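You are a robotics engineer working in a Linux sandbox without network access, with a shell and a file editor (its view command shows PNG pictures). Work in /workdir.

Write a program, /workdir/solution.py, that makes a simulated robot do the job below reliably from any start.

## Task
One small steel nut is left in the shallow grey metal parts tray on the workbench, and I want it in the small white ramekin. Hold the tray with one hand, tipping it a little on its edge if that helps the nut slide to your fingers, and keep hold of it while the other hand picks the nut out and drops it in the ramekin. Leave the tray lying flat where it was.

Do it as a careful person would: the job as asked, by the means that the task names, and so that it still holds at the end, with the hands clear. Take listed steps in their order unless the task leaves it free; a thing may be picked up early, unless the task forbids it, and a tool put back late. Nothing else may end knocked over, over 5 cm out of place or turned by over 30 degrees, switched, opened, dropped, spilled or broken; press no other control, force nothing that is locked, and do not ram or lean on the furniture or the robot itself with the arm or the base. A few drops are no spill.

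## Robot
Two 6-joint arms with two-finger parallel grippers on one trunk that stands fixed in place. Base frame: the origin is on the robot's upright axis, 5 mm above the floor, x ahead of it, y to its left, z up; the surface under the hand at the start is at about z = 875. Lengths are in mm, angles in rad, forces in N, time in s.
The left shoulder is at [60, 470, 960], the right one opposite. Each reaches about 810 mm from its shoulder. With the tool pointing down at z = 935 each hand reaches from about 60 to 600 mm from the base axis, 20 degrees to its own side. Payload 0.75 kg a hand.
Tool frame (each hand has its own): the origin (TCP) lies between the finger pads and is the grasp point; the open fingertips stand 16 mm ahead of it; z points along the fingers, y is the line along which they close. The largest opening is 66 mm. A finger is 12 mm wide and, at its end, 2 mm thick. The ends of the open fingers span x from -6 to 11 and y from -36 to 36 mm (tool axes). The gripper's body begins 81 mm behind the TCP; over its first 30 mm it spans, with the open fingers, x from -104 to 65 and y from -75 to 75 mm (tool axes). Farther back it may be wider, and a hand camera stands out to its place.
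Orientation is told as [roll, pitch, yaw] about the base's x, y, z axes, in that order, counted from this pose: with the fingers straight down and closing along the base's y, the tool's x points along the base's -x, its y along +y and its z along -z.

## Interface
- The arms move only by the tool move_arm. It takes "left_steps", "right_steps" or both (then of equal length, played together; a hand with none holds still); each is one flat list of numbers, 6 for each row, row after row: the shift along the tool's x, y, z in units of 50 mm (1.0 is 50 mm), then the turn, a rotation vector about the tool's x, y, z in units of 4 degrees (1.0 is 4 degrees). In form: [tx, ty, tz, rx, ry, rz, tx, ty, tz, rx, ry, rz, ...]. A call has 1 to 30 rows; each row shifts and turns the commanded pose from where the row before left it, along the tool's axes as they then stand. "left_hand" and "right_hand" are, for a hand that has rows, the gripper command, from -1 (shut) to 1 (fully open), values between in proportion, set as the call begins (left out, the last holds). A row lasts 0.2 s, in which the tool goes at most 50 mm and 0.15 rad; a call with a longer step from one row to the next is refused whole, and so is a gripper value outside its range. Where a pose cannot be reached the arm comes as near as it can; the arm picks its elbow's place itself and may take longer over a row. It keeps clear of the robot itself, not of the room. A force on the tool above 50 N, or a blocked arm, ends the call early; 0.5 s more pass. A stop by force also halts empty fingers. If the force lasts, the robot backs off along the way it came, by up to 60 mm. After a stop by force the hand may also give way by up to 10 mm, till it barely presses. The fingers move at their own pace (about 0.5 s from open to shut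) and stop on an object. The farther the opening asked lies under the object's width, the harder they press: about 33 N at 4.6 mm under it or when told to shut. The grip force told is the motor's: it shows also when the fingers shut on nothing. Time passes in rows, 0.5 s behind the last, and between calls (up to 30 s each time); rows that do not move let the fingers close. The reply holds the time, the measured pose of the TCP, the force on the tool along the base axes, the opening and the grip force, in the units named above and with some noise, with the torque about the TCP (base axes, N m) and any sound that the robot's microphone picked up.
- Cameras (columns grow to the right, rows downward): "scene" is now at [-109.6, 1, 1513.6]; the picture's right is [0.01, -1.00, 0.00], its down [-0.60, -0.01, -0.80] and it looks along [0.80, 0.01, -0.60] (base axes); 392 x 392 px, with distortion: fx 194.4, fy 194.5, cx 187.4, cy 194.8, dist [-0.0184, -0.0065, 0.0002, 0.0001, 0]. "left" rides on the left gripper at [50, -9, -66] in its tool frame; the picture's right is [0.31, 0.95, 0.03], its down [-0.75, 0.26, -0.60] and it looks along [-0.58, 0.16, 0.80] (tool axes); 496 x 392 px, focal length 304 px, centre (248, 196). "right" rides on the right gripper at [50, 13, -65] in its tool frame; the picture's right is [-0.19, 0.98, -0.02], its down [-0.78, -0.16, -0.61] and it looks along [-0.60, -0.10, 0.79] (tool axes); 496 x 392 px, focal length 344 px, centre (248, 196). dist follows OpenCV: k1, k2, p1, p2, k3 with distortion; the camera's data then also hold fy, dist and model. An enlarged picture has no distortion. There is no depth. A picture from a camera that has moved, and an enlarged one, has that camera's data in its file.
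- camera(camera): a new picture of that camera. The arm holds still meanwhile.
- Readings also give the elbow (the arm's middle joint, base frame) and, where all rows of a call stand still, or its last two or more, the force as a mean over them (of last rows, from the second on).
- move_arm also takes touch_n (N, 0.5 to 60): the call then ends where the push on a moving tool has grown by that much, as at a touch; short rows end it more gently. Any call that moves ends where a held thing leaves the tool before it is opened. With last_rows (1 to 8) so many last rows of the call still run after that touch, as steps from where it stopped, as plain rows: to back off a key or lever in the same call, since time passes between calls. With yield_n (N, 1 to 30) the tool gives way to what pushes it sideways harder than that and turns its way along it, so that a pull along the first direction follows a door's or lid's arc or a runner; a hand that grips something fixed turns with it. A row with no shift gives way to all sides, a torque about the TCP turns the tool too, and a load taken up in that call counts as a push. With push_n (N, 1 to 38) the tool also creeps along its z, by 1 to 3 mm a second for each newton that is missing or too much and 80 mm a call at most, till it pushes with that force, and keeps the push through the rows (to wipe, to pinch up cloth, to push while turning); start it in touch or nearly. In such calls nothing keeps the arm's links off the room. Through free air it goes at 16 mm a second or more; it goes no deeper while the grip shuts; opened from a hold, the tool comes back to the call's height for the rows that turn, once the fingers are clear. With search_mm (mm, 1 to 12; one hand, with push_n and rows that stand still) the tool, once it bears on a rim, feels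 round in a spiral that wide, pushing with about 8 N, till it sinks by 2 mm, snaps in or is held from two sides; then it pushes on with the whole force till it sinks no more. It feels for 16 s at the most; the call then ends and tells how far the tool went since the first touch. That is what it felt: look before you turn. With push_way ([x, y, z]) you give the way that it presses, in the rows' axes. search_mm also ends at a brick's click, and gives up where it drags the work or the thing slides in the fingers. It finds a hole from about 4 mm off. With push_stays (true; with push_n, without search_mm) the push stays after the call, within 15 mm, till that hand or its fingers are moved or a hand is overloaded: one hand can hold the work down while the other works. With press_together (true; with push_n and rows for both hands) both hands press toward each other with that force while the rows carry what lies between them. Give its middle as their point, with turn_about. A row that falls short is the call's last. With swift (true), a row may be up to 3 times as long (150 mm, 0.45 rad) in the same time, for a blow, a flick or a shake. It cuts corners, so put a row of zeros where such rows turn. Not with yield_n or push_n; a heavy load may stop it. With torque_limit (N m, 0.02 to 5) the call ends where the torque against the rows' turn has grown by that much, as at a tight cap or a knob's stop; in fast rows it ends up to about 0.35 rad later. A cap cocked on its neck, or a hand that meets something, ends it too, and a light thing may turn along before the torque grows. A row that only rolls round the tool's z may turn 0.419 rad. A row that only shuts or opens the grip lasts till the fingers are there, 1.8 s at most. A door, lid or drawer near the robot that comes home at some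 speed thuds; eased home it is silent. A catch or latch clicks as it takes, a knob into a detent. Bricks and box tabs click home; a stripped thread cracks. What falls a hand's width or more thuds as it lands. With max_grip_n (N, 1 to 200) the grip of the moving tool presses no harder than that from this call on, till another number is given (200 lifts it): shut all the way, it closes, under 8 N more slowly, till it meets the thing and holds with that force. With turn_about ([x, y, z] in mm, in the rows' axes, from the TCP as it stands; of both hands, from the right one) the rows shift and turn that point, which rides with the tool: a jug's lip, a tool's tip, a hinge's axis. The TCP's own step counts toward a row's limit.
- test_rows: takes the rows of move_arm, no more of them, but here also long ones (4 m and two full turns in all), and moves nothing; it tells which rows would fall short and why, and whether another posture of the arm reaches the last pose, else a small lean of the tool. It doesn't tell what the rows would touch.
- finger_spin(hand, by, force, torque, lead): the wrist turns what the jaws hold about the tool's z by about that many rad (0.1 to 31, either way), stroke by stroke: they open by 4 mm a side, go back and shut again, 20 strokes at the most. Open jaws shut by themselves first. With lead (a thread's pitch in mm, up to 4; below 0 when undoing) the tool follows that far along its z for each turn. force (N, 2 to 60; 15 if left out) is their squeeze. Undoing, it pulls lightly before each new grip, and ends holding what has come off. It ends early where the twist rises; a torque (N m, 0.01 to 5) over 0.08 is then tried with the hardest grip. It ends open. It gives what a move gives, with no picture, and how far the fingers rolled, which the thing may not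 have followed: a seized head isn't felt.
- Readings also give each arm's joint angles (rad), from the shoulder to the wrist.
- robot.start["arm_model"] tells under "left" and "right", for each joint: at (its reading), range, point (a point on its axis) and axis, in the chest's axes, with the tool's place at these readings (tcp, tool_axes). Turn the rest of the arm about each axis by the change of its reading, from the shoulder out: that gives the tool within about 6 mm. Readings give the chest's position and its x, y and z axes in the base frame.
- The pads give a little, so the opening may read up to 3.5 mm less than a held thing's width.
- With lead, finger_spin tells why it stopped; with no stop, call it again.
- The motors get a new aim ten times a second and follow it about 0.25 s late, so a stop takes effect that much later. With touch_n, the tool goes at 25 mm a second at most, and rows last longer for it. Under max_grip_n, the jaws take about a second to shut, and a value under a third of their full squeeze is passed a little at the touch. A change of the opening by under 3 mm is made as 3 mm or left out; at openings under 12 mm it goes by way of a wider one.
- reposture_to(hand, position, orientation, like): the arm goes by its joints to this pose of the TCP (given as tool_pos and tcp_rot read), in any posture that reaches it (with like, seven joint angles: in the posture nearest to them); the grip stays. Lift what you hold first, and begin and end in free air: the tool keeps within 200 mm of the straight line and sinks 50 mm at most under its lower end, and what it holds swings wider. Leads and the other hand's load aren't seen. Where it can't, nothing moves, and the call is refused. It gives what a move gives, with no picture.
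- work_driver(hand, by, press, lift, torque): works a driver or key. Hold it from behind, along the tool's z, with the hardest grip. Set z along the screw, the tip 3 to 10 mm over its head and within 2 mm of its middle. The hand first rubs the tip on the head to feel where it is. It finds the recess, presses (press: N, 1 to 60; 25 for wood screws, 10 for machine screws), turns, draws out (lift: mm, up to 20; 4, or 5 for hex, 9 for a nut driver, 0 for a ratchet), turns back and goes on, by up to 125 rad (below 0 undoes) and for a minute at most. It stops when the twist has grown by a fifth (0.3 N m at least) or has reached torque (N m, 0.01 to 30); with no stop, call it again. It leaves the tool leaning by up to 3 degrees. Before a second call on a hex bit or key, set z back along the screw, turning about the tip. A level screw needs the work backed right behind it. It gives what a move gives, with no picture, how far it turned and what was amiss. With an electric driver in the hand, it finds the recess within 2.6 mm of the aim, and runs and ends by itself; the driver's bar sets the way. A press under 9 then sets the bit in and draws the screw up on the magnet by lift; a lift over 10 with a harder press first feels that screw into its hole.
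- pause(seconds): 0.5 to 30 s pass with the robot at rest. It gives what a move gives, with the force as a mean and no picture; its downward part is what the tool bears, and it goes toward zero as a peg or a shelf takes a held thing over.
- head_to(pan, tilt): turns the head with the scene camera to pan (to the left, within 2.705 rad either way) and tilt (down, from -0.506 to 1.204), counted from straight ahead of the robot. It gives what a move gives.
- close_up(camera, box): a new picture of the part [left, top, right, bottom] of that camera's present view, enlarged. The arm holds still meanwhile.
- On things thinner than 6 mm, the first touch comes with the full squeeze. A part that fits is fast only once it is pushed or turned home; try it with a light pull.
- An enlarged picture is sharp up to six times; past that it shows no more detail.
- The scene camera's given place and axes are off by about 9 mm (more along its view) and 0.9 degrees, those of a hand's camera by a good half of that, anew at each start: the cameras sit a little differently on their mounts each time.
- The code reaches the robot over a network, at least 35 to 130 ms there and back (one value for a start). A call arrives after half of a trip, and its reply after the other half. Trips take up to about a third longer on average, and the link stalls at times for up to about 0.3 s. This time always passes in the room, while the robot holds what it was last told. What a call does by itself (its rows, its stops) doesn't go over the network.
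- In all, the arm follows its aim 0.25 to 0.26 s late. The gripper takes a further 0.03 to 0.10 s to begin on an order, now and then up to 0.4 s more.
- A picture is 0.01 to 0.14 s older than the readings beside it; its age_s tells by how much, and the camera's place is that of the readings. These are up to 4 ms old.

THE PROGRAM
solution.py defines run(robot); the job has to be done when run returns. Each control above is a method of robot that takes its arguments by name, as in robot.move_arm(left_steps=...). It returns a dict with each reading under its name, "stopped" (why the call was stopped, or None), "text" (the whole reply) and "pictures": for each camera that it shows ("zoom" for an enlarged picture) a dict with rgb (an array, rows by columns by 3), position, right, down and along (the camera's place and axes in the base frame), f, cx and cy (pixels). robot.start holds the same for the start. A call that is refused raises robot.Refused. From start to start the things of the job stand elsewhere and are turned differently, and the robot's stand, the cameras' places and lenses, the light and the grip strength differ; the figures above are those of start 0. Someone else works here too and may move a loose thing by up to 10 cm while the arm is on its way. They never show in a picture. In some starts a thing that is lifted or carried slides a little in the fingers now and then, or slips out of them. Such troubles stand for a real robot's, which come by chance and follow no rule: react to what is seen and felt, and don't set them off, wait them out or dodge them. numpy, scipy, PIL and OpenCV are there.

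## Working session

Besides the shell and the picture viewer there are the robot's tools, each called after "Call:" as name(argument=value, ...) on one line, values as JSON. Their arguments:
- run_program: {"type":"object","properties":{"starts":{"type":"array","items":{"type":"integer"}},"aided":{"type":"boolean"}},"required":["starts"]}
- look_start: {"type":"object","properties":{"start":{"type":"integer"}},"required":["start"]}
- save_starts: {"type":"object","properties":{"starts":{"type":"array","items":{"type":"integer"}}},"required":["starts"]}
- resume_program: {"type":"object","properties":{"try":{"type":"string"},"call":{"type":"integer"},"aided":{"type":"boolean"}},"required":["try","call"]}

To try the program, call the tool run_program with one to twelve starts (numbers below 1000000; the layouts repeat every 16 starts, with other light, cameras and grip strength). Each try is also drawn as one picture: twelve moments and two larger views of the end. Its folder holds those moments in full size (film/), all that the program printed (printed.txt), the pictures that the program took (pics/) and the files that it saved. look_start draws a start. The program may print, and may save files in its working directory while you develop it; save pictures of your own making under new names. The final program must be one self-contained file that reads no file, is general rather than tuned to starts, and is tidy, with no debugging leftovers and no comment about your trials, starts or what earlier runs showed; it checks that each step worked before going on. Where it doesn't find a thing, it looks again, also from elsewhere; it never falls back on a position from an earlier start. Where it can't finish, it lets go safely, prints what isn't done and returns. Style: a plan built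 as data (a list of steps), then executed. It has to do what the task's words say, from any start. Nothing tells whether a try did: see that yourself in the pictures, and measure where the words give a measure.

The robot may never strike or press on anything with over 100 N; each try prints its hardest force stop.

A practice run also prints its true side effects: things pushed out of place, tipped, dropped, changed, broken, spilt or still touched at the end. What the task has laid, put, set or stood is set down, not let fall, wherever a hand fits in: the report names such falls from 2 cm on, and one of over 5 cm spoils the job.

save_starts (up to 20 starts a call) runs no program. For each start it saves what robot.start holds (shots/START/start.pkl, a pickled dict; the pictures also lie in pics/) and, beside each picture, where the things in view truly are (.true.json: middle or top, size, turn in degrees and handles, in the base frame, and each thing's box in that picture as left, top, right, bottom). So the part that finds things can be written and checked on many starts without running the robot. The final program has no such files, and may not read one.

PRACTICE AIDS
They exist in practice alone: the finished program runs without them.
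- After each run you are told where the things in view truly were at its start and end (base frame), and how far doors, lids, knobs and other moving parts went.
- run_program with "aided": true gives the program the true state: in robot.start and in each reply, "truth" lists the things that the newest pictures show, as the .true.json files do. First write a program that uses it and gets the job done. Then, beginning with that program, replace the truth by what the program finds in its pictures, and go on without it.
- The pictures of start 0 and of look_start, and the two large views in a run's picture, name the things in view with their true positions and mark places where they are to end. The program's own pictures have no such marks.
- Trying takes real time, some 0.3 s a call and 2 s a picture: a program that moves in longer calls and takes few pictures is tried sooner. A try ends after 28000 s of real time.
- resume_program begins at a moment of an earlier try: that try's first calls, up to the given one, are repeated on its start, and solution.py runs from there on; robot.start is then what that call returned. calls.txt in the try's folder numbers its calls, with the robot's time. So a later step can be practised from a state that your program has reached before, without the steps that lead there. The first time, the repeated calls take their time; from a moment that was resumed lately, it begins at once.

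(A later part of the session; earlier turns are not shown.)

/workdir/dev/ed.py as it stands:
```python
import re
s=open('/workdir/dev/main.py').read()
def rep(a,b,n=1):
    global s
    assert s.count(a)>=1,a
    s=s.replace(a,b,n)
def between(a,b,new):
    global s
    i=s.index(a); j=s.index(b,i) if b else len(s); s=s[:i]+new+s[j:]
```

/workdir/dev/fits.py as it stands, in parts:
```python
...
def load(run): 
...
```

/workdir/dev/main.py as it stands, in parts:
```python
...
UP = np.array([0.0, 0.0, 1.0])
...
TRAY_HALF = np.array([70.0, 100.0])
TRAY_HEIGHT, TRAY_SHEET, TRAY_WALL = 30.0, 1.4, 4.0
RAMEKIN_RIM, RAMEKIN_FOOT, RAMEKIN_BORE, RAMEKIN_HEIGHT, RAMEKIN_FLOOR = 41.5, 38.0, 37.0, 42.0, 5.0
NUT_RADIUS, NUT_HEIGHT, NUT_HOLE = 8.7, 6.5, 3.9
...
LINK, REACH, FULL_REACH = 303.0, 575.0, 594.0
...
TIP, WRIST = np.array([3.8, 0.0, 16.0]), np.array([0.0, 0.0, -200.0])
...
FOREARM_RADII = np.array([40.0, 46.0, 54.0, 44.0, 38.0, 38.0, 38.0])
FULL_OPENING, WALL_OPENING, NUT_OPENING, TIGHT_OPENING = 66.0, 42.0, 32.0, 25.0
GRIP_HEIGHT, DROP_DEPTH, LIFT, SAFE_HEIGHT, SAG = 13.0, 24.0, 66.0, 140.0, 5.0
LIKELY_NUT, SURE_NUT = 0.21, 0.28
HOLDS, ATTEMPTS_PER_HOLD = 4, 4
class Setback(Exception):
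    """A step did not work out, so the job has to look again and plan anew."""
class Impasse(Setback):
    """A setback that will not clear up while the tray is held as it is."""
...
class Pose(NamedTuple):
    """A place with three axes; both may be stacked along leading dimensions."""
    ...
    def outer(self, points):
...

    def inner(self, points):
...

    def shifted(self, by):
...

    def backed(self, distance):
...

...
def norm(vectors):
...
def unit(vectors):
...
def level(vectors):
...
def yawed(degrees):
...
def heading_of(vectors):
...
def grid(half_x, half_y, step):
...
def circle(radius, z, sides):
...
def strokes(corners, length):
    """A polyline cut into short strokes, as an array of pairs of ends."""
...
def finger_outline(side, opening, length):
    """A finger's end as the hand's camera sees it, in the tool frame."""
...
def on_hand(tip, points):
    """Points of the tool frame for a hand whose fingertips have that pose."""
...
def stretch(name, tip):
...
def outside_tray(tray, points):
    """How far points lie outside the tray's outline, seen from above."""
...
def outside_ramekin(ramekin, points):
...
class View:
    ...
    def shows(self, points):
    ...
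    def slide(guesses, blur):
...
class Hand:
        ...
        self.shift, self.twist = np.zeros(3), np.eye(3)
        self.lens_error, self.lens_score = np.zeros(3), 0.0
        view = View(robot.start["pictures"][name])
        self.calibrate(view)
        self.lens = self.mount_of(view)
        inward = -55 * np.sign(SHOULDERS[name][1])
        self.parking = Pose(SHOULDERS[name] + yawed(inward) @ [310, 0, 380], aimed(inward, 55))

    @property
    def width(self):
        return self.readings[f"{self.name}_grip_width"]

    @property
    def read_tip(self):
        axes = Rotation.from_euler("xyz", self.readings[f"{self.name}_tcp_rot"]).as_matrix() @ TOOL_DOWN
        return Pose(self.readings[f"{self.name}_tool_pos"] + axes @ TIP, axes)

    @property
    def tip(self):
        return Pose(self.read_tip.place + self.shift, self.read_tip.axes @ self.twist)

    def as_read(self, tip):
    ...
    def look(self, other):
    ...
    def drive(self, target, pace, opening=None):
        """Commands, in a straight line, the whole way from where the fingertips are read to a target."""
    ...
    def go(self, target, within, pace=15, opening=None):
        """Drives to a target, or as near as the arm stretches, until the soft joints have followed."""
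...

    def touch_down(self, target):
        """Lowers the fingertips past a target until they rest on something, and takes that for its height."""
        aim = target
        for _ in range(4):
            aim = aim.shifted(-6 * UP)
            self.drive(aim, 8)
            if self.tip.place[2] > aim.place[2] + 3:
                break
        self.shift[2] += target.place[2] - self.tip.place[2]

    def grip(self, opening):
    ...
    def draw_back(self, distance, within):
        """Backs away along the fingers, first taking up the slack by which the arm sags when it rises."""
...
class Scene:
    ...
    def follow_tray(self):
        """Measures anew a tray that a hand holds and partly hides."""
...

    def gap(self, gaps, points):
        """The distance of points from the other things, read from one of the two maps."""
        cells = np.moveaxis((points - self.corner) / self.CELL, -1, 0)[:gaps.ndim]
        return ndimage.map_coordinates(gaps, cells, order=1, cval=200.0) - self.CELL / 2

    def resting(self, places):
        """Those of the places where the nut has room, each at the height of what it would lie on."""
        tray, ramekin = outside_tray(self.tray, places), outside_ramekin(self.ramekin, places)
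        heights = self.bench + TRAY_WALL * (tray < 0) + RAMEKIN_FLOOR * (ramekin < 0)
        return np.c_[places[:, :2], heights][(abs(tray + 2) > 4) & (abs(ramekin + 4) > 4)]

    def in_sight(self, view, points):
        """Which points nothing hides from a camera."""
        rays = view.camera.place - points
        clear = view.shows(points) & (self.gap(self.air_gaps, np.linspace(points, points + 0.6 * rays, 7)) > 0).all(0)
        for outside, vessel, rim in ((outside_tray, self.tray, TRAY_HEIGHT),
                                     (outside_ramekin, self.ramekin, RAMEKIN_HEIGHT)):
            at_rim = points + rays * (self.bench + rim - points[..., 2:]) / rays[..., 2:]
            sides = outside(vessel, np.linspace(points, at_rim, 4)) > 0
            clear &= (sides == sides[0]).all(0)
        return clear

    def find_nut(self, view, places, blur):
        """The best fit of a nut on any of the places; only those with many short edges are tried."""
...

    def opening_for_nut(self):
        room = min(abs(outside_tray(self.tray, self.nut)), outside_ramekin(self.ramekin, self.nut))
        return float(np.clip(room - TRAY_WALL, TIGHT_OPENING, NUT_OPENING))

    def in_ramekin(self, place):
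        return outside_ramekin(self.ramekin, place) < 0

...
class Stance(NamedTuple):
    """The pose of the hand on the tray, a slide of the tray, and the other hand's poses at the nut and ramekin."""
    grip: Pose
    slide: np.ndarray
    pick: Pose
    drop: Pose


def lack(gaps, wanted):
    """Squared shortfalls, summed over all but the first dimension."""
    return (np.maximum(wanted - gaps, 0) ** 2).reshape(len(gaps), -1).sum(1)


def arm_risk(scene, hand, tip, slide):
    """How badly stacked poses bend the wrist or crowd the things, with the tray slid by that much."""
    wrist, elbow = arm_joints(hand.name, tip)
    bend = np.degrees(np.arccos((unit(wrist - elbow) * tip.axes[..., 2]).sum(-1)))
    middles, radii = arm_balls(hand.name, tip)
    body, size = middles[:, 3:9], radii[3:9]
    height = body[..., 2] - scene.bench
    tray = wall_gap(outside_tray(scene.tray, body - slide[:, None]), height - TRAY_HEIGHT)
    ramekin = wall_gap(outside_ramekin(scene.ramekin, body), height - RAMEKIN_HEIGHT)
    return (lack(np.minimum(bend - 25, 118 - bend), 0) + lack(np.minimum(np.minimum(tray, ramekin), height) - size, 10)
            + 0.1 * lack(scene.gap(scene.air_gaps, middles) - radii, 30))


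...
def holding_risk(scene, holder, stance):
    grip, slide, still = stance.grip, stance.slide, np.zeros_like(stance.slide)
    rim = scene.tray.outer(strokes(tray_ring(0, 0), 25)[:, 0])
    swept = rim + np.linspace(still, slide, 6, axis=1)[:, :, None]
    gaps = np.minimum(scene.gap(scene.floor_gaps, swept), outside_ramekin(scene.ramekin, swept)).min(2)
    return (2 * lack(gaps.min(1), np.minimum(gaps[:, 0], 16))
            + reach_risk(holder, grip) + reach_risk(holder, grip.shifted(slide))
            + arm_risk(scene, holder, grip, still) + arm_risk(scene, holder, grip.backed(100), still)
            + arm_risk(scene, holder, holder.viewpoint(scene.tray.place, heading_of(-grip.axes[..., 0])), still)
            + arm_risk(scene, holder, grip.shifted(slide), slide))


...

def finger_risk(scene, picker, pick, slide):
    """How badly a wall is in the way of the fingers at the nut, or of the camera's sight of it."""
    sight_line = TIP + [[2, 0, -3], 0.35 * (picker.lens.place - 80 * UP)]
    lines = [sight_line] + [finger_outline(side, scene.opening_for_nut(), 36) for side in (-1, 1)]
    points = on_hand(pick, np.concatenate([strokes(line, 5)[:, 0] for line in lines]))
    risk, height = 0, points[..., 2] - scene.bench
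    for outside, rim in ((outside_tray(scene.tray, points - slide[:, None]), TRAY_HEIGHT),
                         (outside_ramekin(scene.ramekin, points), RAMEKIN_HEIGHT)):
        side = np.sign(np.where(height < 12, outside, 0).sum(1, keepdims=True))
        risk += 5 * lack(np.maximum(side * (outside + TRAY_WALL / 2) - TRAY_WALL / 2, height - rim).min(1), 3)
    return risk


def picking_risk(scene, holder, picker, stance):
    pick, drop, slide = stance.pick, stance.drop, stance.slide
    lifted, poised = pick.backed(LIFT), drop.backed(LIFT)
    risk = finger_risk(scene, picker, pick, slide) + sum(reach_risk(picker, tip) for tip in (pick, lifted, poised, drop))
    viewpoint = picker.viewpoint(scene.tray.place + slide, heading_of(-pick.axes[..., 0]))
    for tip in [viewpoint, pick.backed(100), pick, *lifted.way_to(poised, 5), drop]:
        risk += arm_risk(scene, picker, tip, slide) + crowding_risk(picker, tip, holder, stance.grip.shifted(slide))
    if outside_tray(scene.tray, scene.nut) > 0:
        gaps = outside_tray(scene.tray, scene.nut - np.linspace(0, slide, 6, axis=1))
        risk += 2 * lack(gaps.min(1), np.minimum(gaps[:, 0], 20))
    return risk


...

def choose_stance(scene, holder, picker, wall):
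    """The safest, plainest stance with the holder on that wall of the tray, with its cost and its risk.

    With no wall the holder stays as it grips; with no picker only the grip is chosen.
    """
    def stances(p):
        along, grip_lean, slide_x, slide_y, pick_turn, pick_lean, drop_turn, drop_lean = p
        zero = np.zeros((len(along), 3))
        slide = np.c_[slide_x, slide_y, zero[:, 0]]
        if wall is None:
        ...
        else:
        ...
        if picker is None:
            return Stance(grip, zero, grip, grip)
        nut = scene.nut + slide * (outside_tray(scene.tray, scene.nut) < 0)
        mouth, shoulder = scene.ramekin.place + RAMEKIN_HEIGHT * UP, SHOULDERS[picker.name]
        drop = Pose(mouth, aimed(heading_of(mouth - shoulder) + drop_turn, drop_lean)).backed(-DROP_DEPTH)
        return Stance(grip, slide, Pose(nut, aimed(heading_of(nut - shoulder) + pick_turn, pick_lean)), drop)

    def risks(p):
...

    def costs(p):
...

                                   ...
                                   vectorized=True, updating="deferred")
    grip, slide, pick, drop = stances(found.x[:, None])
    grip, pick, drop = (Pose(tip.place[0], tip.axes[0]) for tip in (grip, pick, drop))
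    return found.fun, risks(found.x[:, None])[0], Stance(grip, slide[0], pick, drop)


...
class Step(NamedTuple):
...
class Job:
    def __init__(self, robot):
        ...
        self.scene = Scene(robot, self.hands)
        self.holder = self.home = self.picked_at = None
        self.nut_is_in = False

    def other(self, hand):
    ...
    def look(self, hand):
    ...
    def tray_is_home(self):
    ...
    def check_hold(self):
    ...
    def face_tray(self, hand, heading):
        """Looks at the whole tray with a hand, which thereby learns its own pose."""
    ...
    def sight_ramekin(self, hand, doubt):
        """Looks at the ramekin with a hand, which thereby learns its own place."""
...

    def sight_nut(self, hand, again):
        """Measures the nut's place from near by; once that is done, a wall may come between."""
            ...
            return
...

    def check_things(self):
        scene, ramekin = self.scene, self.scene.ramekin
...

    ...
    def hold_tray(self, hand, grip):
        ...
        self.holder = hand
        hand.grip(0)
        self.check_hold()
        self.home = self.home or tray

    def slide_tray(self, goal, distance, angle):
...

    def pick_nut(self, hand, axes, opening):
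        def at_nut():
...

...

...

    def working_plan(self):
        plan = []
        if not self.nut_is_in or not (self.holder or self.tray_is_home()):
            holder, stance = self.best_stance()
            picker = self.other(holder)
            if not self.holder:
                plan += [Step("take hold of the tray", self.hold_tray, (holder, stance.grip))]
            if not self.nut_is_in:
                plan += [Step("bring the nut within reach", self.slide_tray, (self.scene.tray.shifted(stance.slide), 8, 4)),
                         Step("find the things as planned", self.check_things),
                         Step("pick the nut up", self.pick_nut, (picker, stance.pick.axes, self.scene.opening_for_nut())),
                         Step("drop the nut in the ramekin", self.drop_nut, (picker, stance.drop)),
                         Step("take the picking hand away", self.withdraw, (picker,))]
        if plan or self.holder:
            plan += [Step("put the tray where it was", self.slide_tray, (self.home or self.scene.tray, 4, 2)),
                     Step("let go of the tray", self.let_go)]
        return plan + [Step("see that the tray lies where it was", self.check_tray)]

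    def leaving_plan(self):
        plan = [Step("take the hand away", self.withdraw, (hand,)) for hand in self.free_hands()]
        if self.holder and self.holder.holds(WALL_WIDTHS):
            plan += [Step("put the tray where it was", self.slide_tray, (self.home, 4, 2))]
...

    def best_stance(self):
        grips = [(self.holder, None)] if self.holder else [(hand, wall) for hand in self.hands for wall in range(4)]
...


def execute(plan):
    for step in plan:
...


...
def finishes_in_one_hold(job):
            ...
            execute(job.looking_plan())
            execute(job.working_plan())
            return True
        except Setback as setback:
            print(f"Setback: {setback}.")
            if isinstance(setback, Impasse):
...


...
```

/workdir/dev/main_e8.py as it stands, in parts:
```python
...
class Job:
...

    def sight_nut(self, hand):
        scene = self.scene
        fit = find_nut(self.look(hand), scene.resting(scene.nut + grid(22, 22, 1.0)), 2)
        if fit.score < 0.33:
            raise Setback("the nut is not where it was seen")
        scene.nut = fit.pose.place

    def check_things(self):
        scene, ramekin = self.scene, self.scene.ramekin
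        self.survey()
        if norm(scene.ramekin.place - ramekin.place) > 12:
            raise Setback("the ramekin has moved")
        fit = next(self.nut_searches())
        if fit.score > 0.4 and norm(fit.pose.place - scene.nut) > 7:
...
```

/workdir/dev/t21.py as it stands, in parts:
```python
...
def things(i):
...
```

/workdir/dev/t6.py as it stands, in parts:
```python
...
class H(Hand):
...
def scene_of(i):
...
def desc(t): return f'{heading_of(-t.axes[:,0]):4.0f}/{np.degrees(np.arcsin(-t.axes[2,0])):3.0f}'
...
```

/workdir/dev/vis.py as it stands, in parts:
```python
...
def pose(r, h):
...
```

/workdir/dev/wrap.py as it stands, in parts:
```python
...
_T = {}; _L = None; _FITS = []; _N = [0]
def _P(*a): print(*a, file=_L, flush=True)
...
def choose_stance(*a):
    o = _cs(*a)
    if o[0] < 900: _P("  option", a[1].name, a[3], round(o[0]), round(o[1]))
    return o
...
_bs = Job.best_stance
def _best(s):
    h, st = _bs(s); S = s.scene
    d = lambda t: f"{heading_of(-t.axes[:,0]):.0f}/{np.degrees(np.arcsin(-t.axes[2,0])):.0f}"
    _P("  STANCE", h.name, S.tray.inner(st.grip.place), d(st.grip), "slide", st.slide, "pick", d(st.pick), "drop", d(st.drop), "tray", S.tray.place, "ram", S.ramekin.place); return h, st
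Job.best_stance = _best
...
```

```bash
cd /workdir/dev; cp main.py main_e11.py; cat > e12.py <<'E'
exec(open('ed.py').read())
rep("NUT_OPENING, TIGHT_OPENING = 66.0, 42.0, 32.0, 25.0","NUT_OPENING, SHUT = 66.0, 42.0, 32.0, 0.0")
rep("LIKELY_NUT, SURE_NUT","TOUCH_FORCE = 11.0\nLIKELY_NUT, SURE_NUT")
rep("hand.grip(0)","hand.grip(SHUT)",2)
rep('''    @property
    def read_tip(self):''','''    @property
    def upward_force(self):
        return self.readings[f"{self.name}_force"][2]

    @property
    def read_tip(self):''')
between("    def touch_down(","        self.shift[2] +=",'''    def touch_down(self, target):
        """Lowers the fingertips to a target and on until they bear on something, and takes that for its height."""
        friction = max(self.upward_force, -2)
        self.drive(target.shifted(-5 * UP), 8)
        for _ in range(4):
            if self.upward_force < friction + TOUCH_FORCE:
                self.drive(target.shifted((self.tip.place - target.place - 6) * UP), 8)
''')
between("    def opening_for_nut(","    def in_ramekin(",'''    def room(self, places):
        """How far places lie from the nearest wall or thing, on the nut's side of the tray's wall."""
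        tray = outside_tray(self.tray, places) * np.sign(outside_tray(self.tray, self.nut))
        return np.min([tray, outside_ramekin(self.ramekin, places), self.air_gap(places)], 0)

''')
between("    def gap(self","    def resting(",'''    def cells(self, points):
        return np.moveaxis((points - self.corner) / self.CELL, -1, 0)

    def air_gap(self, points):
        """The distance of points from the other things."""
        return ndimage.map_coordinates(self.air_gaps, self.cells(points), order=1, cval=200.0) - self.CELL / 2

    def floor_gap(self, points):
        """The distance of spots on the bench from the feet of other things; there is none off the map."""
        return ndimage.map_coordinates(self.floor_gaps, self.cells(points)[:2], order=1, cval=-20.0) - self.CELL / 2

''')
rep("self.gap(self.air_gaps, ","self.air_gap("); rep("scene.gap(scene.air_gaps, ","scene.air_gap("); rep("scene.gap(scene.floor_gaps, ","scene.floor_gap(")
rep('''    """The pose of the hand on the tray, a slide of the tray, and the other hand's poses at the nut and ramekin."""''',
'''    """The holder's pose on the tray, a slide of the tray, and the picker's poses and its opening at the nut."""''')
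rep("    drop: Pose\n","    drop: Pose\n    opening: float\n")
between("def finger_risk(","def picking_risk(",'''def wall_risk(scene, stance, lines):
    """How badly a wall cuts lines of the tool frame that go out from the picker's fingertips at the nut."""
    points = on_hand(stance.pick, np.concatenate([[TIP]] + [strokes(line, 5)[:, 0] for line in lines]))
    risk, height = 0, points[..., 2] - scene.bench
    for outside, rim in ((outside_tray(scene.tray, points - stance.slide[:, None]), TRAY_HEIGHT),
                         (outside_ramekin(scene.ramekin, points), RAMEKIN_HEIGHT)):
        beside = np.sign(outside[:, :1]) * (outside + TRAY_WALL / 2) - TRAY_WALL / 2
        risk += 5 * lack(np.maximum(beside, height - rim).min(1), 6)
    return risk


def nut_risk(scene, picker, stance):
    """How badly the walls hinder the fingers or the camera, or the sliding tray runs into a fallen nut."""
    fingers = [finger_outline(side, stance.opening, 36) for side in (-1, 1)]
    sight_line = TIP + [[NUT_RADIUS, 0, -NUT_HEIGHT], 0.5 * (picker.lens.place - 45 * UP)]
    risk = wall_risk(scene, stance, fingers) + wall_risk(scene, stance, [sight_line]) * (1 if stance.opening else 0.05)
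    if outside_tray(scene.tray, scene.nut) > 0:
        gaps = outside_tray(scene.tray, scene.nut - np.linspace(0, stance.slide, 6, axis=1))
        risk += 2 * lack(gaps.min(1), np.minimum(gaps[:, 0], 20))
    return risk


''')
rep("finger_risk(scene, picker, pick, slide)","nut_risk(scene, picker, stance)")
rep('''    if outside_tray(scene.tray, scene.nut) > 0:
        gaps = outside_tray(scene.tray, scene.nut - np.linspace(0, slide, 6, axis=1))
        risk += 2 * lack(gaps.min(1), np.minimum(gaps[:, 0], 20))
''','')
rep("def choose_stance(scene, holder, picker, wall):","def choose_stance(scene, holder, picker, wall, opening):")
rep("of the tray, with its cost and its risk.","of the tray.")
rep("Stance(grip, zero, grip, grip)","Stance(grip, zero, grip, grip, opening)")
rep("scene.nut) < 0)\n        mouth","scene.nut) < 0) + NUT_HEIGHT * UP * (opening == SHUT)\n        mouth")
rep("pick_lean)), drop)","pick_lean)), drop, opening)")
rep("grip, slide, pick, drop = stances","grip, slide, pick, drop, _ = stances")
rep("return found.fun, risks(found.x[:, None])[0], Stance(grip, slide[0], pick, drop)","return Choice(found.fun, risks(found.x[:, None])[0], holder, Stance(grip, slide[0], pick, drop, opening))")
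rep("def lack(gaps",'''class Choice(NamedTuple):
    cost: float
    risk: float
    holder: Hand
    stance: Stance


def lack(gaps''')
between("    def sight_nut(","    def check_things(",'''    def sight_nut(self, hand):
        """Measures the nut's place from near by, and tells whether it is in sight at all."""
        scene, view = self.scene, self.look(hand)
        fit = scene.find_nut(view, scene.resting(scene.nut + grid(22, 22, 1.0)), 2)
        in_sight = scene.in_sight(view, scene.nut + circle(NUT_RADIUS, 2, 6)).all()
        if fit.score > (LIKELY_NUT if in_sight else SURE_NUT):
            scene.nut = fit.pose.place
            return True
        if in_sight:
            raise Setback("the nut is not where it was seen")
        return False

''')
rep("clear = view.shows(points) & (self.air_gap(np.linspace(points, points + 0.6 * rays, 7)) > 0).all(0)","clear = (self.air_gap(np.linspace(points, points + 0.6 * rays, 7)) > 0).all(0)")
between("    def pick_nut(","        self.check_hold()\n        hand.grip(SHUT)\n        self.picked_at",'''    def at_nut(self, axes):
        return Pose(self.scene.nut + 5 * abs(axes[2, 0]) * UP, axes)

    def approach_nut(self, hand, axes, opening):
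        """Brings the fingertips to just over the nut, looking at it, or at the ramekin that hides it, on the way."""
        self.face_tray(hand, heading_of(-axes[:, 0]))
        if stretch(hand.name, hand.as_read(self.at_nut(axes))) > FULL_REACH - 3:
            raise Setback("it is out of reach")
        hand.go(self.at_nut(axes).backed(80), 20, 30, opening)
        if not self.sight_nut(hand) and outside_ramekin(self.scene.ramekin, self.scene.nut) < RAMEKIN_HEIGHT:
            with suppress(Setback):
                self.sight_ramekin(hand, 8)
        for back, within in ((45, 9), (20, 7)):
            hand.go(self.at_nut(axes).backed(back), within)
            self.sight_nut(hand)

    def free_nut(self, hand, axes):
        """Lays the shut fingers on a nut that lies by a wall and draws it to where there is most room."""
        self.approach_nut(hand, axes, SHUT)
        hand.touch_down(self.at_nut(axes).shifted(NUT_HEIGHT * UP))
        ways = circle(50, 0, 36)
        room = self.scene.room(self.scene.nut + np.linspace(0, ways, 5)).sum(0)
        overreach = lack(FULL_REACH - 5 - stretch(hand.name, hand.read_tip.shifted(ways)), 0)
        hand.drive(hand.tip.shifted(ways[np.argmax(room - overreach)]), 6)

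    def pick_nut(self, hand, axes):
        self.approach_nut(hand, axes, NUT_OPENING)
        for _ in range(3):
            hand.touch_down(self.at_nut(axes))
            self.sight_nut(hand)
            miss = (hand.tip.place - self.scene.nut) @ yawed(heading_of(axes[:, 1]))
            if (abs(miss[:2]) < [7, 3.5]).all():
                break
            hand.draw_back(50, 20)
            for back, within in ((35, 9), (20, 7)):
                hand.go(self.at_nut(axes).backed(back), within)
                self.sight_nut(hand)
        else:
            raise Setback("the fingers do not get round it")
''')
between("    def working_plan(","    def leaving_plan(",'''    def working_plan(self):
        plan, tray = [], self.scene.tray
        if not self.nut_is_in or not (self.holder or self.tray_is_home()):
            _, _, holder, stance = self.best_choice()
            picker = self.other(holder)
            if not self.holder:
                plan += [Step("take hold of the tray", self.hold_tray, (holder, stance.grip))]
            if not self.nut_is_in:
                plan += [Step("bring the nut within reach", self.slide_tray, (tray.shifted(stance.slide), 8, 4)),
                         Step("find the things as planned", self.check_things)]
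                if stance.opening == SHUT:
                    return plan + [Step("draw the nut into the open", self.free_nut, (picker, stance.pick.axes))]
                plan += [Step("pick the nut up", self.pick_nut, (picker, stance.pick.axes)),
                         Step("drop the nut in the ramekin", self.drop_nut, (picker, stance.drop)),
                         Step("take the picking hand away", self.withdraw, (picker,))]
        if plan or self.holder:
            plan += [Step("put the tray where it was", self.slide_tray, (self.home or tray, 4, 2)),
                     Step("let go of the tray", self.let_go)]
        return plan + [Step("see that the tray lies where it was", self.check_tray)]

''')
between("    def best_stance(","def execute(",'''    def best_choice(self):
        """The best stance to pick the nut up or, if that is much the riskier, to draw it into the open first."""
        grips = [(self.holder, None)] if self.holder else [(hand, wall) for hand in self.hands for wall in range(4)]

        def cheapest(opening):
            return min((choose_stance(self.scene, hand, None if self.nut_is_in else self.other(hand), wall, opening)
                        for hand, wall in grips), key=lambda choice: choice.cost)

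        best = cheapest(NUT_OPENING)
        if best.risk > 60:
            drawing = cheapest(SHUT)
            best = drawing if drawing.risk < best.risk - 60 else best
        if best.risk > 400:
            raise Impasse("the hands have no safe way to the things")
        return best


''')
rep('''            execute(job.working_plan())
            return True
''','''            execute(job.working_plan())
            if job.nut_is_in:
                return True
''')
open('main.py','w').write(s)
w=open('wrap.py').read()
w=w.replace("best_stance","best_choice").replace("h, st = _bs(s);","ch = _bs(s); h, st = ch[2:];").replace("; return h, st","; return ch").replace('"  STANCE", h.name,','"  STANCE", round(ch.risk), st.opening, h.name,').replace("a[1].name, a[3],","a[1].name, a[3], a[4],")
open('wrap.py','w').write(w)
E
python e12.py; cat > t17.py <<'E'
from t6 import *
rng=np.random.default_rng(int(sys.argv[1]))
for i in list(W)[int(sys.argv[1])::2]:
    S=scene_of(i); out=[]
    for name,p in (('mid',(0,30)),('near',(-56,50)),('left',(-10,87)),('cor',(-56,86)),('far',(57,30)),('rt',(0,-60)),('ram',None)):
        if p: S.nut=S.tray.outer([*p,4])
        else: S.nut=S.ramekin.place+yawed(rng.uniform(-40,40))@unit(S.tray.outer([0,30,0])-S.ramekin.place)*57
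        def ch(o): return min([choose_stance(S,H(a),H(b),w,o) for a,b,w in(('right','left',3),('left','right',1))],key=lambda c:c.cost)
        c=ch(32); t=f"{name} {c.holder.name[0]}{c.risk:.0f} s{norm(c.stance.slide):.0f}"
        if c.risk>60: c=ch(0); t+=f" D{c.holder.name[0]}{c.risk:.0f}"
        out.append(t+' '+desc(c.stance.pick).replace(' ',''))
    print(f"{i:2}",'|'.join(out),flush=True)
E
export OMP_NUM_THREADS=1 OPENBLAS_NUM_THREADS=1; python t17.py 0 > o1.txt & python t17.py 1 > o2.txt; wait; sort -n o1.txt o2.txt
```

```text
 1 mid r0 s1 -60/23|near r519 s53 Dr0 -113/28|left r827 s55 Dr325 -26/3|cor r1418 s36 Dr253 -34/-3|far r90 s13 Dr0 -42/32|rt r836 s44 Dr858 -85/33|ram r111 s9 Dr9 -36/-1
 2 mid r0 s0 -63/25|near r44 s83 -179/20|left r220 s79 Dr90 -92/-5|cor r1418 s14 Dr199 -52/-10|far r56 s8 -7/30|rt r377 s27 Dr389 -88/33|ram r1 s1 -34/-10
 3 mid r0 s45 -53/32|near r342 s207 Dr9 -111/28|left r680 s209 Dr159 -87/-2|cor r1561 s81 Dr242 -35/-4|far r69 s127 Dr1 -30/33|rt l124 s203 Dl123 59/11|ram l13 s186 92/23
 4 mid r1 s162 -63/33|near r605 s234 Dr1 -120/32|left r1135 s239 Dr188 -2/13|cor r1492 s234 Dr233 -96/5|far r131 s235 Dr0 -54/33|rt r1004 s245 Dr1019 -91/33|ram r2545 s7 Dr1107 -24/30
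 5 mid r0 s1 -57/25|near r78 s73 Dr0 -117/20|left r432 s47 Dr148 -89/-4|cor r1207 s72 Dr136 6/-2|far r129 s19 Dr0 -51/25|rt r566 s48 Dr570 -87/33|ram r1 s1 -84/-9
 6 mid r1 s1 -55/25|near r149 s126 Dr2 -116/26|left r574 s67 Dr242 -83/-5|cor r1246 s91 Dr210 -44/-12|far r224 s48 Dr2 -52/32|rt l82 s66 Dl0 47/26|ram l0 s2 106/29
 7 mid r0 s20 -51/32|near r760 s114 Dr268 1/6|left r897 s129 Dr185 5/14|cor r1621 s19 Dr161 5/1|far r106 s88 Dr0 -39/33|rt l1 s134 81/21|ram l1 s103 88/23
 8 mid r0 s1 -48/29|near r192 s111 Dr1 -115/30|left r337 s108 Dr259 -1/17|cor r1420 s52 Dr192 -35/-11|far r72 s48 Dr0 -40/33|rt l1 s5 78/21|ram r0 s1 -131/23
 9 mid r0 s67 -47/32|near r757 s220 Dr144 -108/32|left r927 s215 Dr257 -7/18|cor r1604 s77 Dr317 -42/2|far r108 s142 Dr2 -41/33|rt l442 s163 Dl784 65/11|ram r546 s6 Dr16 -111/18
10 mid r1 s25 -52/32|near r17 s212 -172/27|left r312 s182 Dr192 -6/-11|cor r1200 s217 Dr197 -40/-10|far r109 s86 Dr0 -41/32|rt r433 s116 Dr440 -83/33|ram r0 s0 -32/-10
11 mid r0 s35 -48/31|near r175 s155 Dr1 -111/30|left r449 s149 Dr160 -87/-4|cor r1423 s101 Dr176 3/3|far r149 s115 Dr0 -47/33|rt l1 s169 79/19|ram r0 s1 -142/22
12 mid r4 s24 -48/32|near r46 s207 -180/26|left r230 s194 Dr41 -78/-18|cor r1209 s228 Dr194 -41/-11|far r79 s175 Dr3 -46/33|rt r401 s176 Dr406 -92/33|ram r55 s2 -81/-5
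13 mid r0 s0 -56/24|near r27 s121 -171/27|left r308 s91 Dr101 -85/-5|cor r1200 s111 Dr191 -45/-11|far r95 s31 Dr0 -36/33|rt l20 s80 86/23|ram r1 s1 -34/-9
14 mid r0 s1 -54/27|near r387 s116 Dr6 -115/31|left r561 s106 Dr258 -4/18|cor r1422 s56 Dr265 -46/-3|far r197 s79 Dr0 -51/33|rt l11 s34 77/23|ram r1 s1 -150/23
15 mid r7 s91 -36/32|near r1292 s145 Dr223 -84/14|left r1412 s228 Dr366 1/22|cor r1825 s153 Dr352 -33/4|far r159 s163 Dr276 -38/32|rt r1267 s177 Dl2434 43/25|ram r916 s9 Dr279 -15/14
```

```bash
cd /workdir/dev; cat > t27.py <<'E'
from fits import *
for run in ('010_start209','011_start302','012_start406','015_start401'):
    F=load(run); o=[]
    for n in sorted({f['n'] for f in F if f['name']=='nut_model' and f['camera'][0][2]>1400}):
        f=max([f for f in F if f['n']==n and f['name']=='nut_model'],key=lambda f:f['score'])
        T=Pose(*[g for g in F if g['name']=='tray_model' and g['camera'][0][2]>1400 and g['n']<=n][-1]['pose'])
        if f['score']>.35: o.append(T.inner(f['pose'][0])[:2].round())
    print(run,*o[:5])
E
python t27.py; cat > t28.py <<'E'
from t6 import *
for i in [1,2,4,5,9,10,12,15][int(sys.argv[1])::2]:
    S=scene_of(i)
    for p in ((0,-60),(35,-40)):
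        S.nut=S.tray.outer([*p,4])
        o=sorted([(choose_stance(S,H(a),H(b),w,32),w) for a,b in(('right','left'),('left','right')) for w in range(4)],key=lambda c:c[0].cost)
        print(i,p,' | '.join(f"{c.holder.name[0]}{w} {c.risk:.0f} {c.stance.slide[:2]} {desc(c.stance.grip)} {desc(c.stance.pick)}" for c,w in o[:2]),flush=True)
E
export OMP_NUM_THREADS=1 OPENBLAS_NUM_THREADS=1; python t28.py 0 > o1.txt & python t28.py 1 > o2.txt; wait; sort -n o1.txt o2.txt
```

```text
010_start209 [ 0. 30.] [-10. -66.]
011_start302 [-0. 30.] [29. 78.] [42. 72.]
012_start406 [ 0. 31.] [ 1. 27.] [45. 75.] [45. 75.] [-39.  72.]
015_start401 [ 0. 30.] [ 0. 31.] [-34. -14.] [-34. -14.]
1 (0, -60) r0 153 [-22.   5.]   91/ 42  -63/ 33 | r3 836 [-44.   7.]    1/ 42  -86/ 33
1 (35, -40) r0 27 [-33.   3.]   91/ 40  -56/ 33 | r3 225 [22. 70.]    1/ 42  -58/ 33
2 (0, -60) r0 207 [-36.   7.]   88/ 29  -94/ 33 | r3 377 [-11.  25.]   -2/ 42  -89/ 33
2 (35, -40) r3 7 [-16.  27.]   -2/ 38  -80/ 33 | r0 0 [-19.  16.]   88/ 30  -77/ 33
4 (0, -60) r0 290 [-222.   88.]   84/ 42  -70/ 33 | r3 1004 [-226.   95.]   -6/ 42  -92/ 33
4 (35, -40) r0 208 [-223.   90.]   84/ 40  -63/ 33 | r3 364 [-224.   91.]   -6/ 42  -70/ 33
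5 (0, -60) r0 156 [11. 17.]   90/ 42  -70/ 31 | r2 194 [-9.  7.]   90/ 33  -83/ 33
5 (35, -40) r0 2 [-4. 16.]   90/ 27  -78/ 33 | r3 99 [ 7. 38.]   -0/ 33  -80/ 33
9 (0, -60) l1 442 [-37. 159.]   -6/ 42   57/ 29 | r0 684 [-209.   51.]   84/ 30  -98/ 32
9 (35, -40) r0 484 [-209.   51.]   84/ 31  -79/ 32 | r3 539 [-209.   51.]   -6/ 33  -86/ 32
10 (0, -60) r0 138 [-148.   22.]   95/ 42  -67/ 30 | l0 297 [16. 34.]  -85/ 41    3/ 33
10 (35, -40) r0 0 [-82.  73.]   95/ 32  -69/ 33 | r3 43 [-89.  71.]    5/ 35  -74/ 33
12 (0, -60) r0 195 [-196.   70.]   85/ 28  -99/ 33 | r3 401 [-161.   70.]   -5/ 42  -94/ 33
12 (35, -40) r3 23 [-159.   71.]   -5/ 37  -83/ 33 | r0 6 [-194.   70.]   85/ 29  -82/ 32
15 (0, -60) r0 259 [-60. 157.]   96/ 42  -57/ 33 | l0 1226 [-14.  64.]  -84/ 42   72/ 24
15 (35, -40) r0 865 [-229.    4.]   96/ 37  -62/ 33 | r3 929 [-229.    4.]    6/ 41  -66/ 33
```

```bash
cd /workdir/dev; cat > e13.py <<'E'
exec(open('ed.py').read())
rep("height - rim).min(1), 6)","height - rim).min(1), 5 if stance.opening else 3)")
rep('''        if best.risk > 400:
            raise Impasse("the hands have no safe way to the things")
''','''        if not self.holder:
            self.risk_of_hold = best.risk
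        if best.risk > min(self.risk_of_hold + 150, 400):
            raise Impasse("the hands have no safe way to the things")
''')
rep("self.holder = self.home = self.picked_at = None","self.holder = self.risk_of_hold = self.home = self.picked_at = None")
open('main.py','w').write(s)
E
python e13.py; cat > hook_drag.py <<'E'

_pn = Job.pick_nut; _first = [1]
_TARGETS = {530: (-58, 60), 546: (-50, 84), 613: (56, 60), 489: (0, 88), 574: (-10, -60), 560: (30, -45)}
def _pick(s, hand, axes):
    if _first.pop() if _first else 0:
        t = _TARGETS[min(_TARGETS, key=lambda k: abs(k - _X[0]))]
        try:
            s.approach_nut(hand, axes, SHUT); hand.touch_down(s.at_nut(axes).shifted(NUT_HEIGHT * UP))
        except Setback: _first.append(1); raise
        _P("PROBE drags to", t); hand.drive(hand.tip.shifted(level(s.scene.tray.outer([*t, 0]) - s.scene.nut)), 6); s.look(hand)
        raise Setback("probe")
    _pn(s, hand, axes)
Job.pick_nut = _pick
_run1 = run; _X = [0]; _sv = Job.survey
def _survey(s):
    _sv(s); _X[0] = _X[0] or _T["bolt tray"][0]
Job.survey = _survey
E
cd ..; cat dev/main.py dev/wrap.py dev/hook_drag.py > solution.py
```

```text
(no output)
```

Call:
run_program(starts=[209,403,404,501], aided=true)

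```text
start 209: the program ran to its end; ended at 130 s after 94 calls; force stops 0; side effects: none; picture: runs/016_start209/film.png
truly, at the start (base frame, mm): bolt tray middle [530.0, 27.0, 896.0], turned -89.0 degrees; steel nut middle [529.0, 57.0, 888.0], turned -89.0 degrees; ramekin middle [424.0, 186.0, 902.0], turned -169.0 degrees; tin of beeswax middle [342.0, -88.0, 891.0], turned -91.0 degrees; empty ginger beer can middle [399.0, 359.0, 938.0], turned -66.0 degrees; boot brush middle [378.0, -239.0, 901.0], turned -49.0 degrees; empty lemonade can middle [302.0, 481.0, 938.0], turned -73.0 degrees; can crusher ram middle [525.0, 529.0, 1058.0], slid to -0.0 (shut 0.0, open 122.0); empty tonic can middle [356.0, 572.0, 938.0], turned -94.0 degrees; rubber boot middle [468.0, -454.0, 1067.0], turned -77.0 degrees; can crusher lever middle [571.0, 495.0, 1244.0], turned to -0.0 degrees (shut 0.0, open 115.0)
truly, at the end (base frame, mm): bolt tray middle [531.0, 31.0, 896.0], turned -89.0 degrees; steel nut middle [427.0, 178.0, 889.0], turned 147.0 degrees; ramekin middle [424.0, 186.0, 902.0], turned -169.0 degrees; can crusher lever middle [571.0, 495.0, 1244.0], turned to -0.0 degrees (shut 0.0, open 115.0); rubber boot middle [468.0, -454.0, 1067.0], turned -77.0 degrees; empty ginger beer can middle [399.0, 359.0, 938.0], turned -66.0 degrees
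truly, parts that move: can crusher ram slides from 0 (shut) to 122 (open) mm: -0 at the start, -0 to -0 on the way, -0 at the end; can crusher lever turns from 0 (shut) to 115 (open) degrees: -0 at the start, -0 to -0 on the way, -0 at the end
Setback: could not pick the nut up: probe.
Done: the nut is in the ramekin and the tray lies where it was.

start 403: the program ran to its end; ended at 147 s after 111 calls; force stops 0; side effects: none; picture: runs/016_start403/film.png
truly, at the start (base frame, mm): bolt tray middle [546.0, -97.0, 896.0], turned -85.0 degrees; ramekin middle [383.0, 76.0, 902.0], turned 111.0 degrees; empty ginger beer can middle [277.0, 233.0, 939.0], turned -90.0 degrees; rubber boot middle [512.0, -570.0, 1067.0], turned -46.0 degrees; empty lemonade can middle [347.0, 331.0, 939.0], turned -128.0 degrees; can crusher ram middle [511.0, 403.0, 1059.0], slid to -0.0 (shut 0.0, open 122.0); boot brush middle [401.0, -386.0, 901.0], turned -63.0 degrees; can crusher lever middle [559.0, 372.0, 1244.0], turned to -0.0 degrees (shut 0.0, open 115.0); tin of beeswax middle [372.0, -237.0, 891.0], turned -106.0 degrees; medium jar of damson jam middle [700.0, -856.0, 1192.0], turned -70.0 degrees; empty tonic can middle [276.0, 491.0, 939.0], turned -93.0 degrees
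truly, at the end (base frame, mm): bolt tray middle [545.0, -98.0, 896.0], turned -85.0 degrees; steel nut middle [381.0, 74.0, 890.0], turned -101.0 degrees; ramekin middle [383.0, 76.0, 902.0], turned 111.0 degrees; can crusher lever middle [559.0, 372.0, 1244.0], turned to -0.0 degrees (shut 0.0, open 115.0); empty ginger beer can middle [277.0, 233.0, 939.0], turned -90.0 degrees; can crusher ram middle [511.0, 403.0, 1059.0], slid to -0.0 (shut 0.0, open 122.0)
truly, parts that move: can crusher ram slides from 0 (shut) to 122 (open) mm: -0 at the start, -0 to -0 on the way, -0 at the end; can crusher lever turns from 0 (shut) to 115 (open) degrees: -0 at the start, -0 to -0 on the way, -0 at the end
Setback: could not pick the nut up: probe.
Done: the nut is in the ramekin and the tray lies where it was.

start 404: the program ran to its end; ended at 187 s after 148 calls; force stops 0; side effects: none; picture: runs/016_start404/film.png
truly, at the start (base frame, mm): bolt tray middle [613.0, -165.0, 890.0], turned -96.0 degrees; steel nut middle [616.0, -135.0, 882.0], turned -96.0 degrees; ramekin middle [517.0, 50.0, 896.0], turned 38.0 degrees; tin of beeswax middle [445.0, -300.0, 885.0], turned -41.0 degrees; empty ginger beer can middle [521.0, 198.0, 932.0], turned -92.0 degrees; boot brush middle [426.0, -405.0, 895.0], turned -100.0 degrees; empty lemonade can middle [491.0, 323.0, 932.0], turned -63.0 degrees; rubber boot middle [411.0, -609.0, 1061.0], turned -115.0 degrees
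truly, at the end (base frame, mm): bolt tray middle [612.0, -162.0, 890.0], turned -96.0 degrees; steel nut middle [522.0, 49.0, 883.0], turned -98.0 degrees; ramekin middle [517.0, 50.0, 896.0], turned 38.0 degrees
truly, parts that move: can crusher ram slides from 0 (shut) to 122 (open) mm: -0 at the start, -0 to -0 on the way, -0 at the end; can crusher lever turns from 0 (shut) to 115 (open) degrees: -0 at the start, -0 to -0 on the way, -0 at the end
Setback: could not find the things as planned: the nut has moved.
Setback: could not pick the nut up: probe.
Setback: could not pick the nut up: the left hand did not get where it was sent.
Done: the nut is in the ramekin and the tray lies where it was.

start 501: the program ran to its end; ended at 123 s after 90 calls; force stops 0; side effects: none; picture: runs/016_start501/film.png
truly, at the start (base frame, mm): bolt tray middle [489.0, 9.0, 891.0], turned -90.0 degrees; steel nut middle [489.0, 39.0, 883.0], turned -90.0 degrees; ramekin middle [418.0, 208.0, 897.0], turned -168.0 degrees; tin of beeswax middle [330.0, -112.0, 886.0], turned -52.0 degrees; empty ginger beer can middle [340.0, 343.0, 934.0], turned -124.0 degrees; boot brush middle [342.0, -242.0, 896.0], turned -59.0 degrees; empty lemonade can middle [261.0, 451.0, 934.0], turned -132.0 degrees; can crusher ram middle [496.0, 510.0, 1054.0], slid to -0.0 (shut 0.0, open 122.0); can crusher lever middle [542.0, 475.0, 1239.0], turned to -0.0 degrees (shut 0.0, open 115.0); rubber boot middle [366.0, -479.0, 1062.0], turned -63.0 degrees; empty tonic can middle [356.0, 558.0, 934.0], turned -65.0 degrees
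truly, at the end (base frame, mm): bolt tray middle [492.0, 8.0, 891.0], turned -91.0 degrees; steel nut middle [427.0, 206.0, 889.0], turned 49.0 degrees; ramekin middle [418.0, 208.0, 897.0], turned -168.0 degrees; can crusher lever middle [542.0, 475.0, 1239.0], turned to -0.0 degrees (shut 0.0, open 115.0); rubber boot middle [366.0, -479.0, 1062.0], turned -63.0 degrees
truly, parts that move: can crusher ram slides from 0 (shut) to 122 (open) mm: -0 at the start, -0 to -0 on the way, -0 at the end; can crusher lever turns from 0 (shut) to 115 (open) degrees: -0 at the start, -0 to -0 on the way, -0 at the end
Setback: could not pick the nut up: probe.
Done: the nut is in the ramekin and the tray lies where it was.
```

```bash
cd /workdir/runs; for s in 209 403 404 501; do echo $s; grep -B3 -A4 PROBE 016_start$s/log.txt | grep -v "fit\|SETB\|STEP" | cut -c1-120; sed -n "/PROBE/,\$p" 016_start$s/log.txt | grep "STANCE" | cut -c1-100; done; grep -B5 "did not get" 016_start404/log.txt | cut -c1-120
```

```text
209
    TRUE steel nut [533.  57. 888.] -88.0 0 rel [ 3. 25. -8.]
    #34 left to [519.8  59.6 901.8] err [ 2.  -1.9  6. ] F [-19.  16.   3.] w 0.0 d 554
    #35 left to [519.8  59.6 901.8] err [ 2.  -2.2  6. ] F [-7.  4. 10.] w 0.0 d 555
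PROBE drags to (-58, 60)
    TRUE bolt tray [511.  43. 896.] -82.0 0 rel [0. 0. 0.]
    TRUE steel nut [514.  60. 888.] 119.0 180 rel [ 3. 17. -8.]
    #36 left to [461.9  88.  908.1] err [ 6.4 -0.7 -6.3] F [ 22. -15.   9.] w 0.0 d 495
  STANCE 0 32.0 right [ -10.8 -102.2   13.1] 2/23 slide [0.7 0.8 0. ] pick -66/24 drop -36/21 tray [
403
    TRUE steel nut [517. -42. 889.] -85.0 0 rel [ 0. 28. -7.]
    #37 left to [509.1 -31.2 878. ] err [ 2.2 -0.9  5.5] F [ 6. -6.  8.] w 0.0 d 585
    #38 left to [509.1 -31.2 877.5] err [ 2.5 -1.   5.8] F [ 10. -10.  11.] w 0.0 d 584
PROBE drags to (-50, 84)
    TRUE bolt tray [498. -57. 896.] -81.0 0 rel [0. 0. 0.]
    TRUE steel nut [518. -62. 889.] -102.0 0 rel [20. -5. -7.]
    #39 left to [454.9  14.  885.9] err [ 1.3 -2.6 -6.3] F [ 20. -21.   8.] w 0.0 d 516
  STANCE 106 32.0 right [ -8.7 -98.1  11. ] 8/23 slide [-79.5 -10.1   0. ] pick -69/33 drop -53/16 t
404
    #48 left to [466.4 -68.3 889.2] err [ 1.6 -1.4  3.4] F [-18.  24.   0.] w 0.0 d 566
    TRUE steel nut [461. -78. 882.] -100.0 0 rel [18. 20. -8.]
    #49 left to [466.4 -68.3 886.6] err [ 1.7 -2.   3.8] F [ 10. -12.   9.] w 0.0 d 566
PROBE drags to (56, 60)
    TRUE steel nut [464. -81. 882.] -102.0 0 rel [21. 17. -8.]
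    #50 left to [519.5 -43.4 894.2] err [-10.1  -4.8  -3.1] F [-20.  18.   3.] w 0.0 d 577
  STANCE 1 32.0 right [-12.1 -96.2  10.1] -3/18 slide [-6.7 -0.2  0. ] pick -66/32 drop -38/20 tray 
  STANCE 1 32.0 right [-12.  -96.3  10.2] -3/18 slide [-0.7  0.1  0. ] pick -66/32 drop -37/20 tray 
501
    TRUE steel nut [495.  30. 886.] -103.0 26 rel [ 3. 24. -5.]
    #34 left to [479.8  43.5 876.9] err [ 1.4 -2.3  5.3] F [-2.  2.  7.] w 0.0 d 542
    #35 left to [479.8  43.5 876.2] err [ 1.  -1.8  5.8] F [ 0. -1. 12.] w 0.0 d 542
PROBE drags to (0, 88)
    TRUE bolt tray [484.  15. 891.] -91.0 0 rel [0. 0. 0.]
    TRUE steel nut [483.  49. 888.] -160.0 90 rel [-1. 34. -3.]
    #36 left to [485.2  97.  884.7] err [-16.3 -17.5  -4.6] F [ 10. -23.  14.] w 0.0 d 511
  STANCE 0 32.0 right [-21.3 -96.6   8.3] -2/20 slide [-0.  -0.9  0. ] pick -67/23 drop -37/22 tray 
    #78 left to [478.7 -82.6 909.7] err [ -4.7   3.8 -19.5] F [-21.  27.  -3.] w 31.9 d 584
    #79 left to [467.3 -58.  929.7] err [ -2.3  -1.3 -22.9] F [ 20. -26.   1.] w 31.9 d 566
    #80 left to [467.3 -58.  929.7] err [ 0.  -0.  -0.6] F [ 21. -26.   2.] w 31.9 d 564
    #81 left to [467.2 -61.5 917.4] err [ 0.4  3.5 11.3] F [-11.  14.  -4.] w 31.9 d 564
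    #82 left to [467.2 -61.5 917.4] err [ 1.  -1.  14.7] F [-18.  24.  -5.] w 31.9 d 568
SETBACK could not pick the nut up: the left hand did not get where it was sent
```

```bash
cd /workdir/dev; cat > hook_tip.py <<'E'

def _truth(s):
    r = s.scene.robot.close_up(camera="scene", box=[110, 110, 290, 290]); T = r["truth"]
    T = {t["name"]: t for t in (T["things"] if isinstance(T, dict) else T)}; t, n = T.get("bolt tray"), T.get("steel nut"); h = s.holder
    return f"tray {t and (t['centre'], t['yaw'], t['tilt'])} nut {n and t and (np.array(n['centre']) - t['centre'])} w {h.width} F {np.round(h.readings[h.name + '_force'])}"
def _tilt(s, way, steps):
    h, tray = s.holder, s.scene.tray; tip = h.tip
    pivot = tray.outer([*(np.array(way) * TRAY_HALF), 0]); axis = np.cross(UP, tray.axes @ [*way, 0]) @ tip.axes
    rows = np.c_[np.zeros((len(steps), 3)), np.outer(steps, axis) / 4]
    h.readings.update(h.robot.move_arm(**{h.name + "_steps": rows.ravel().tolist()}, turn_about=(tip.inner(pivot) + TIP).tolist()))
def _pick(s, hand, axes):
    print("start", _truth(s))
    for way in _WAYS:
        for k in range(1, 8):
            _tilt(s, way, [4]); print(way, 4 * k, _truth(s))
        _tilt(s, way, [-4] * 7); print("back", _truth(s)); s.scene.follow_tray()
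    raise SystemExit
Job.pick_nut = _pick
_WAYS = [(0, 1), (1, 0), (0, -1)]
_run1 = run
def run(robot):
    try: _run1(robot)
    except SystemExit: pass
E
cd ..; cat dev/main.py dev/wrap.py dev/hook_tip.py > solution.py
```

```text
(no output)
```

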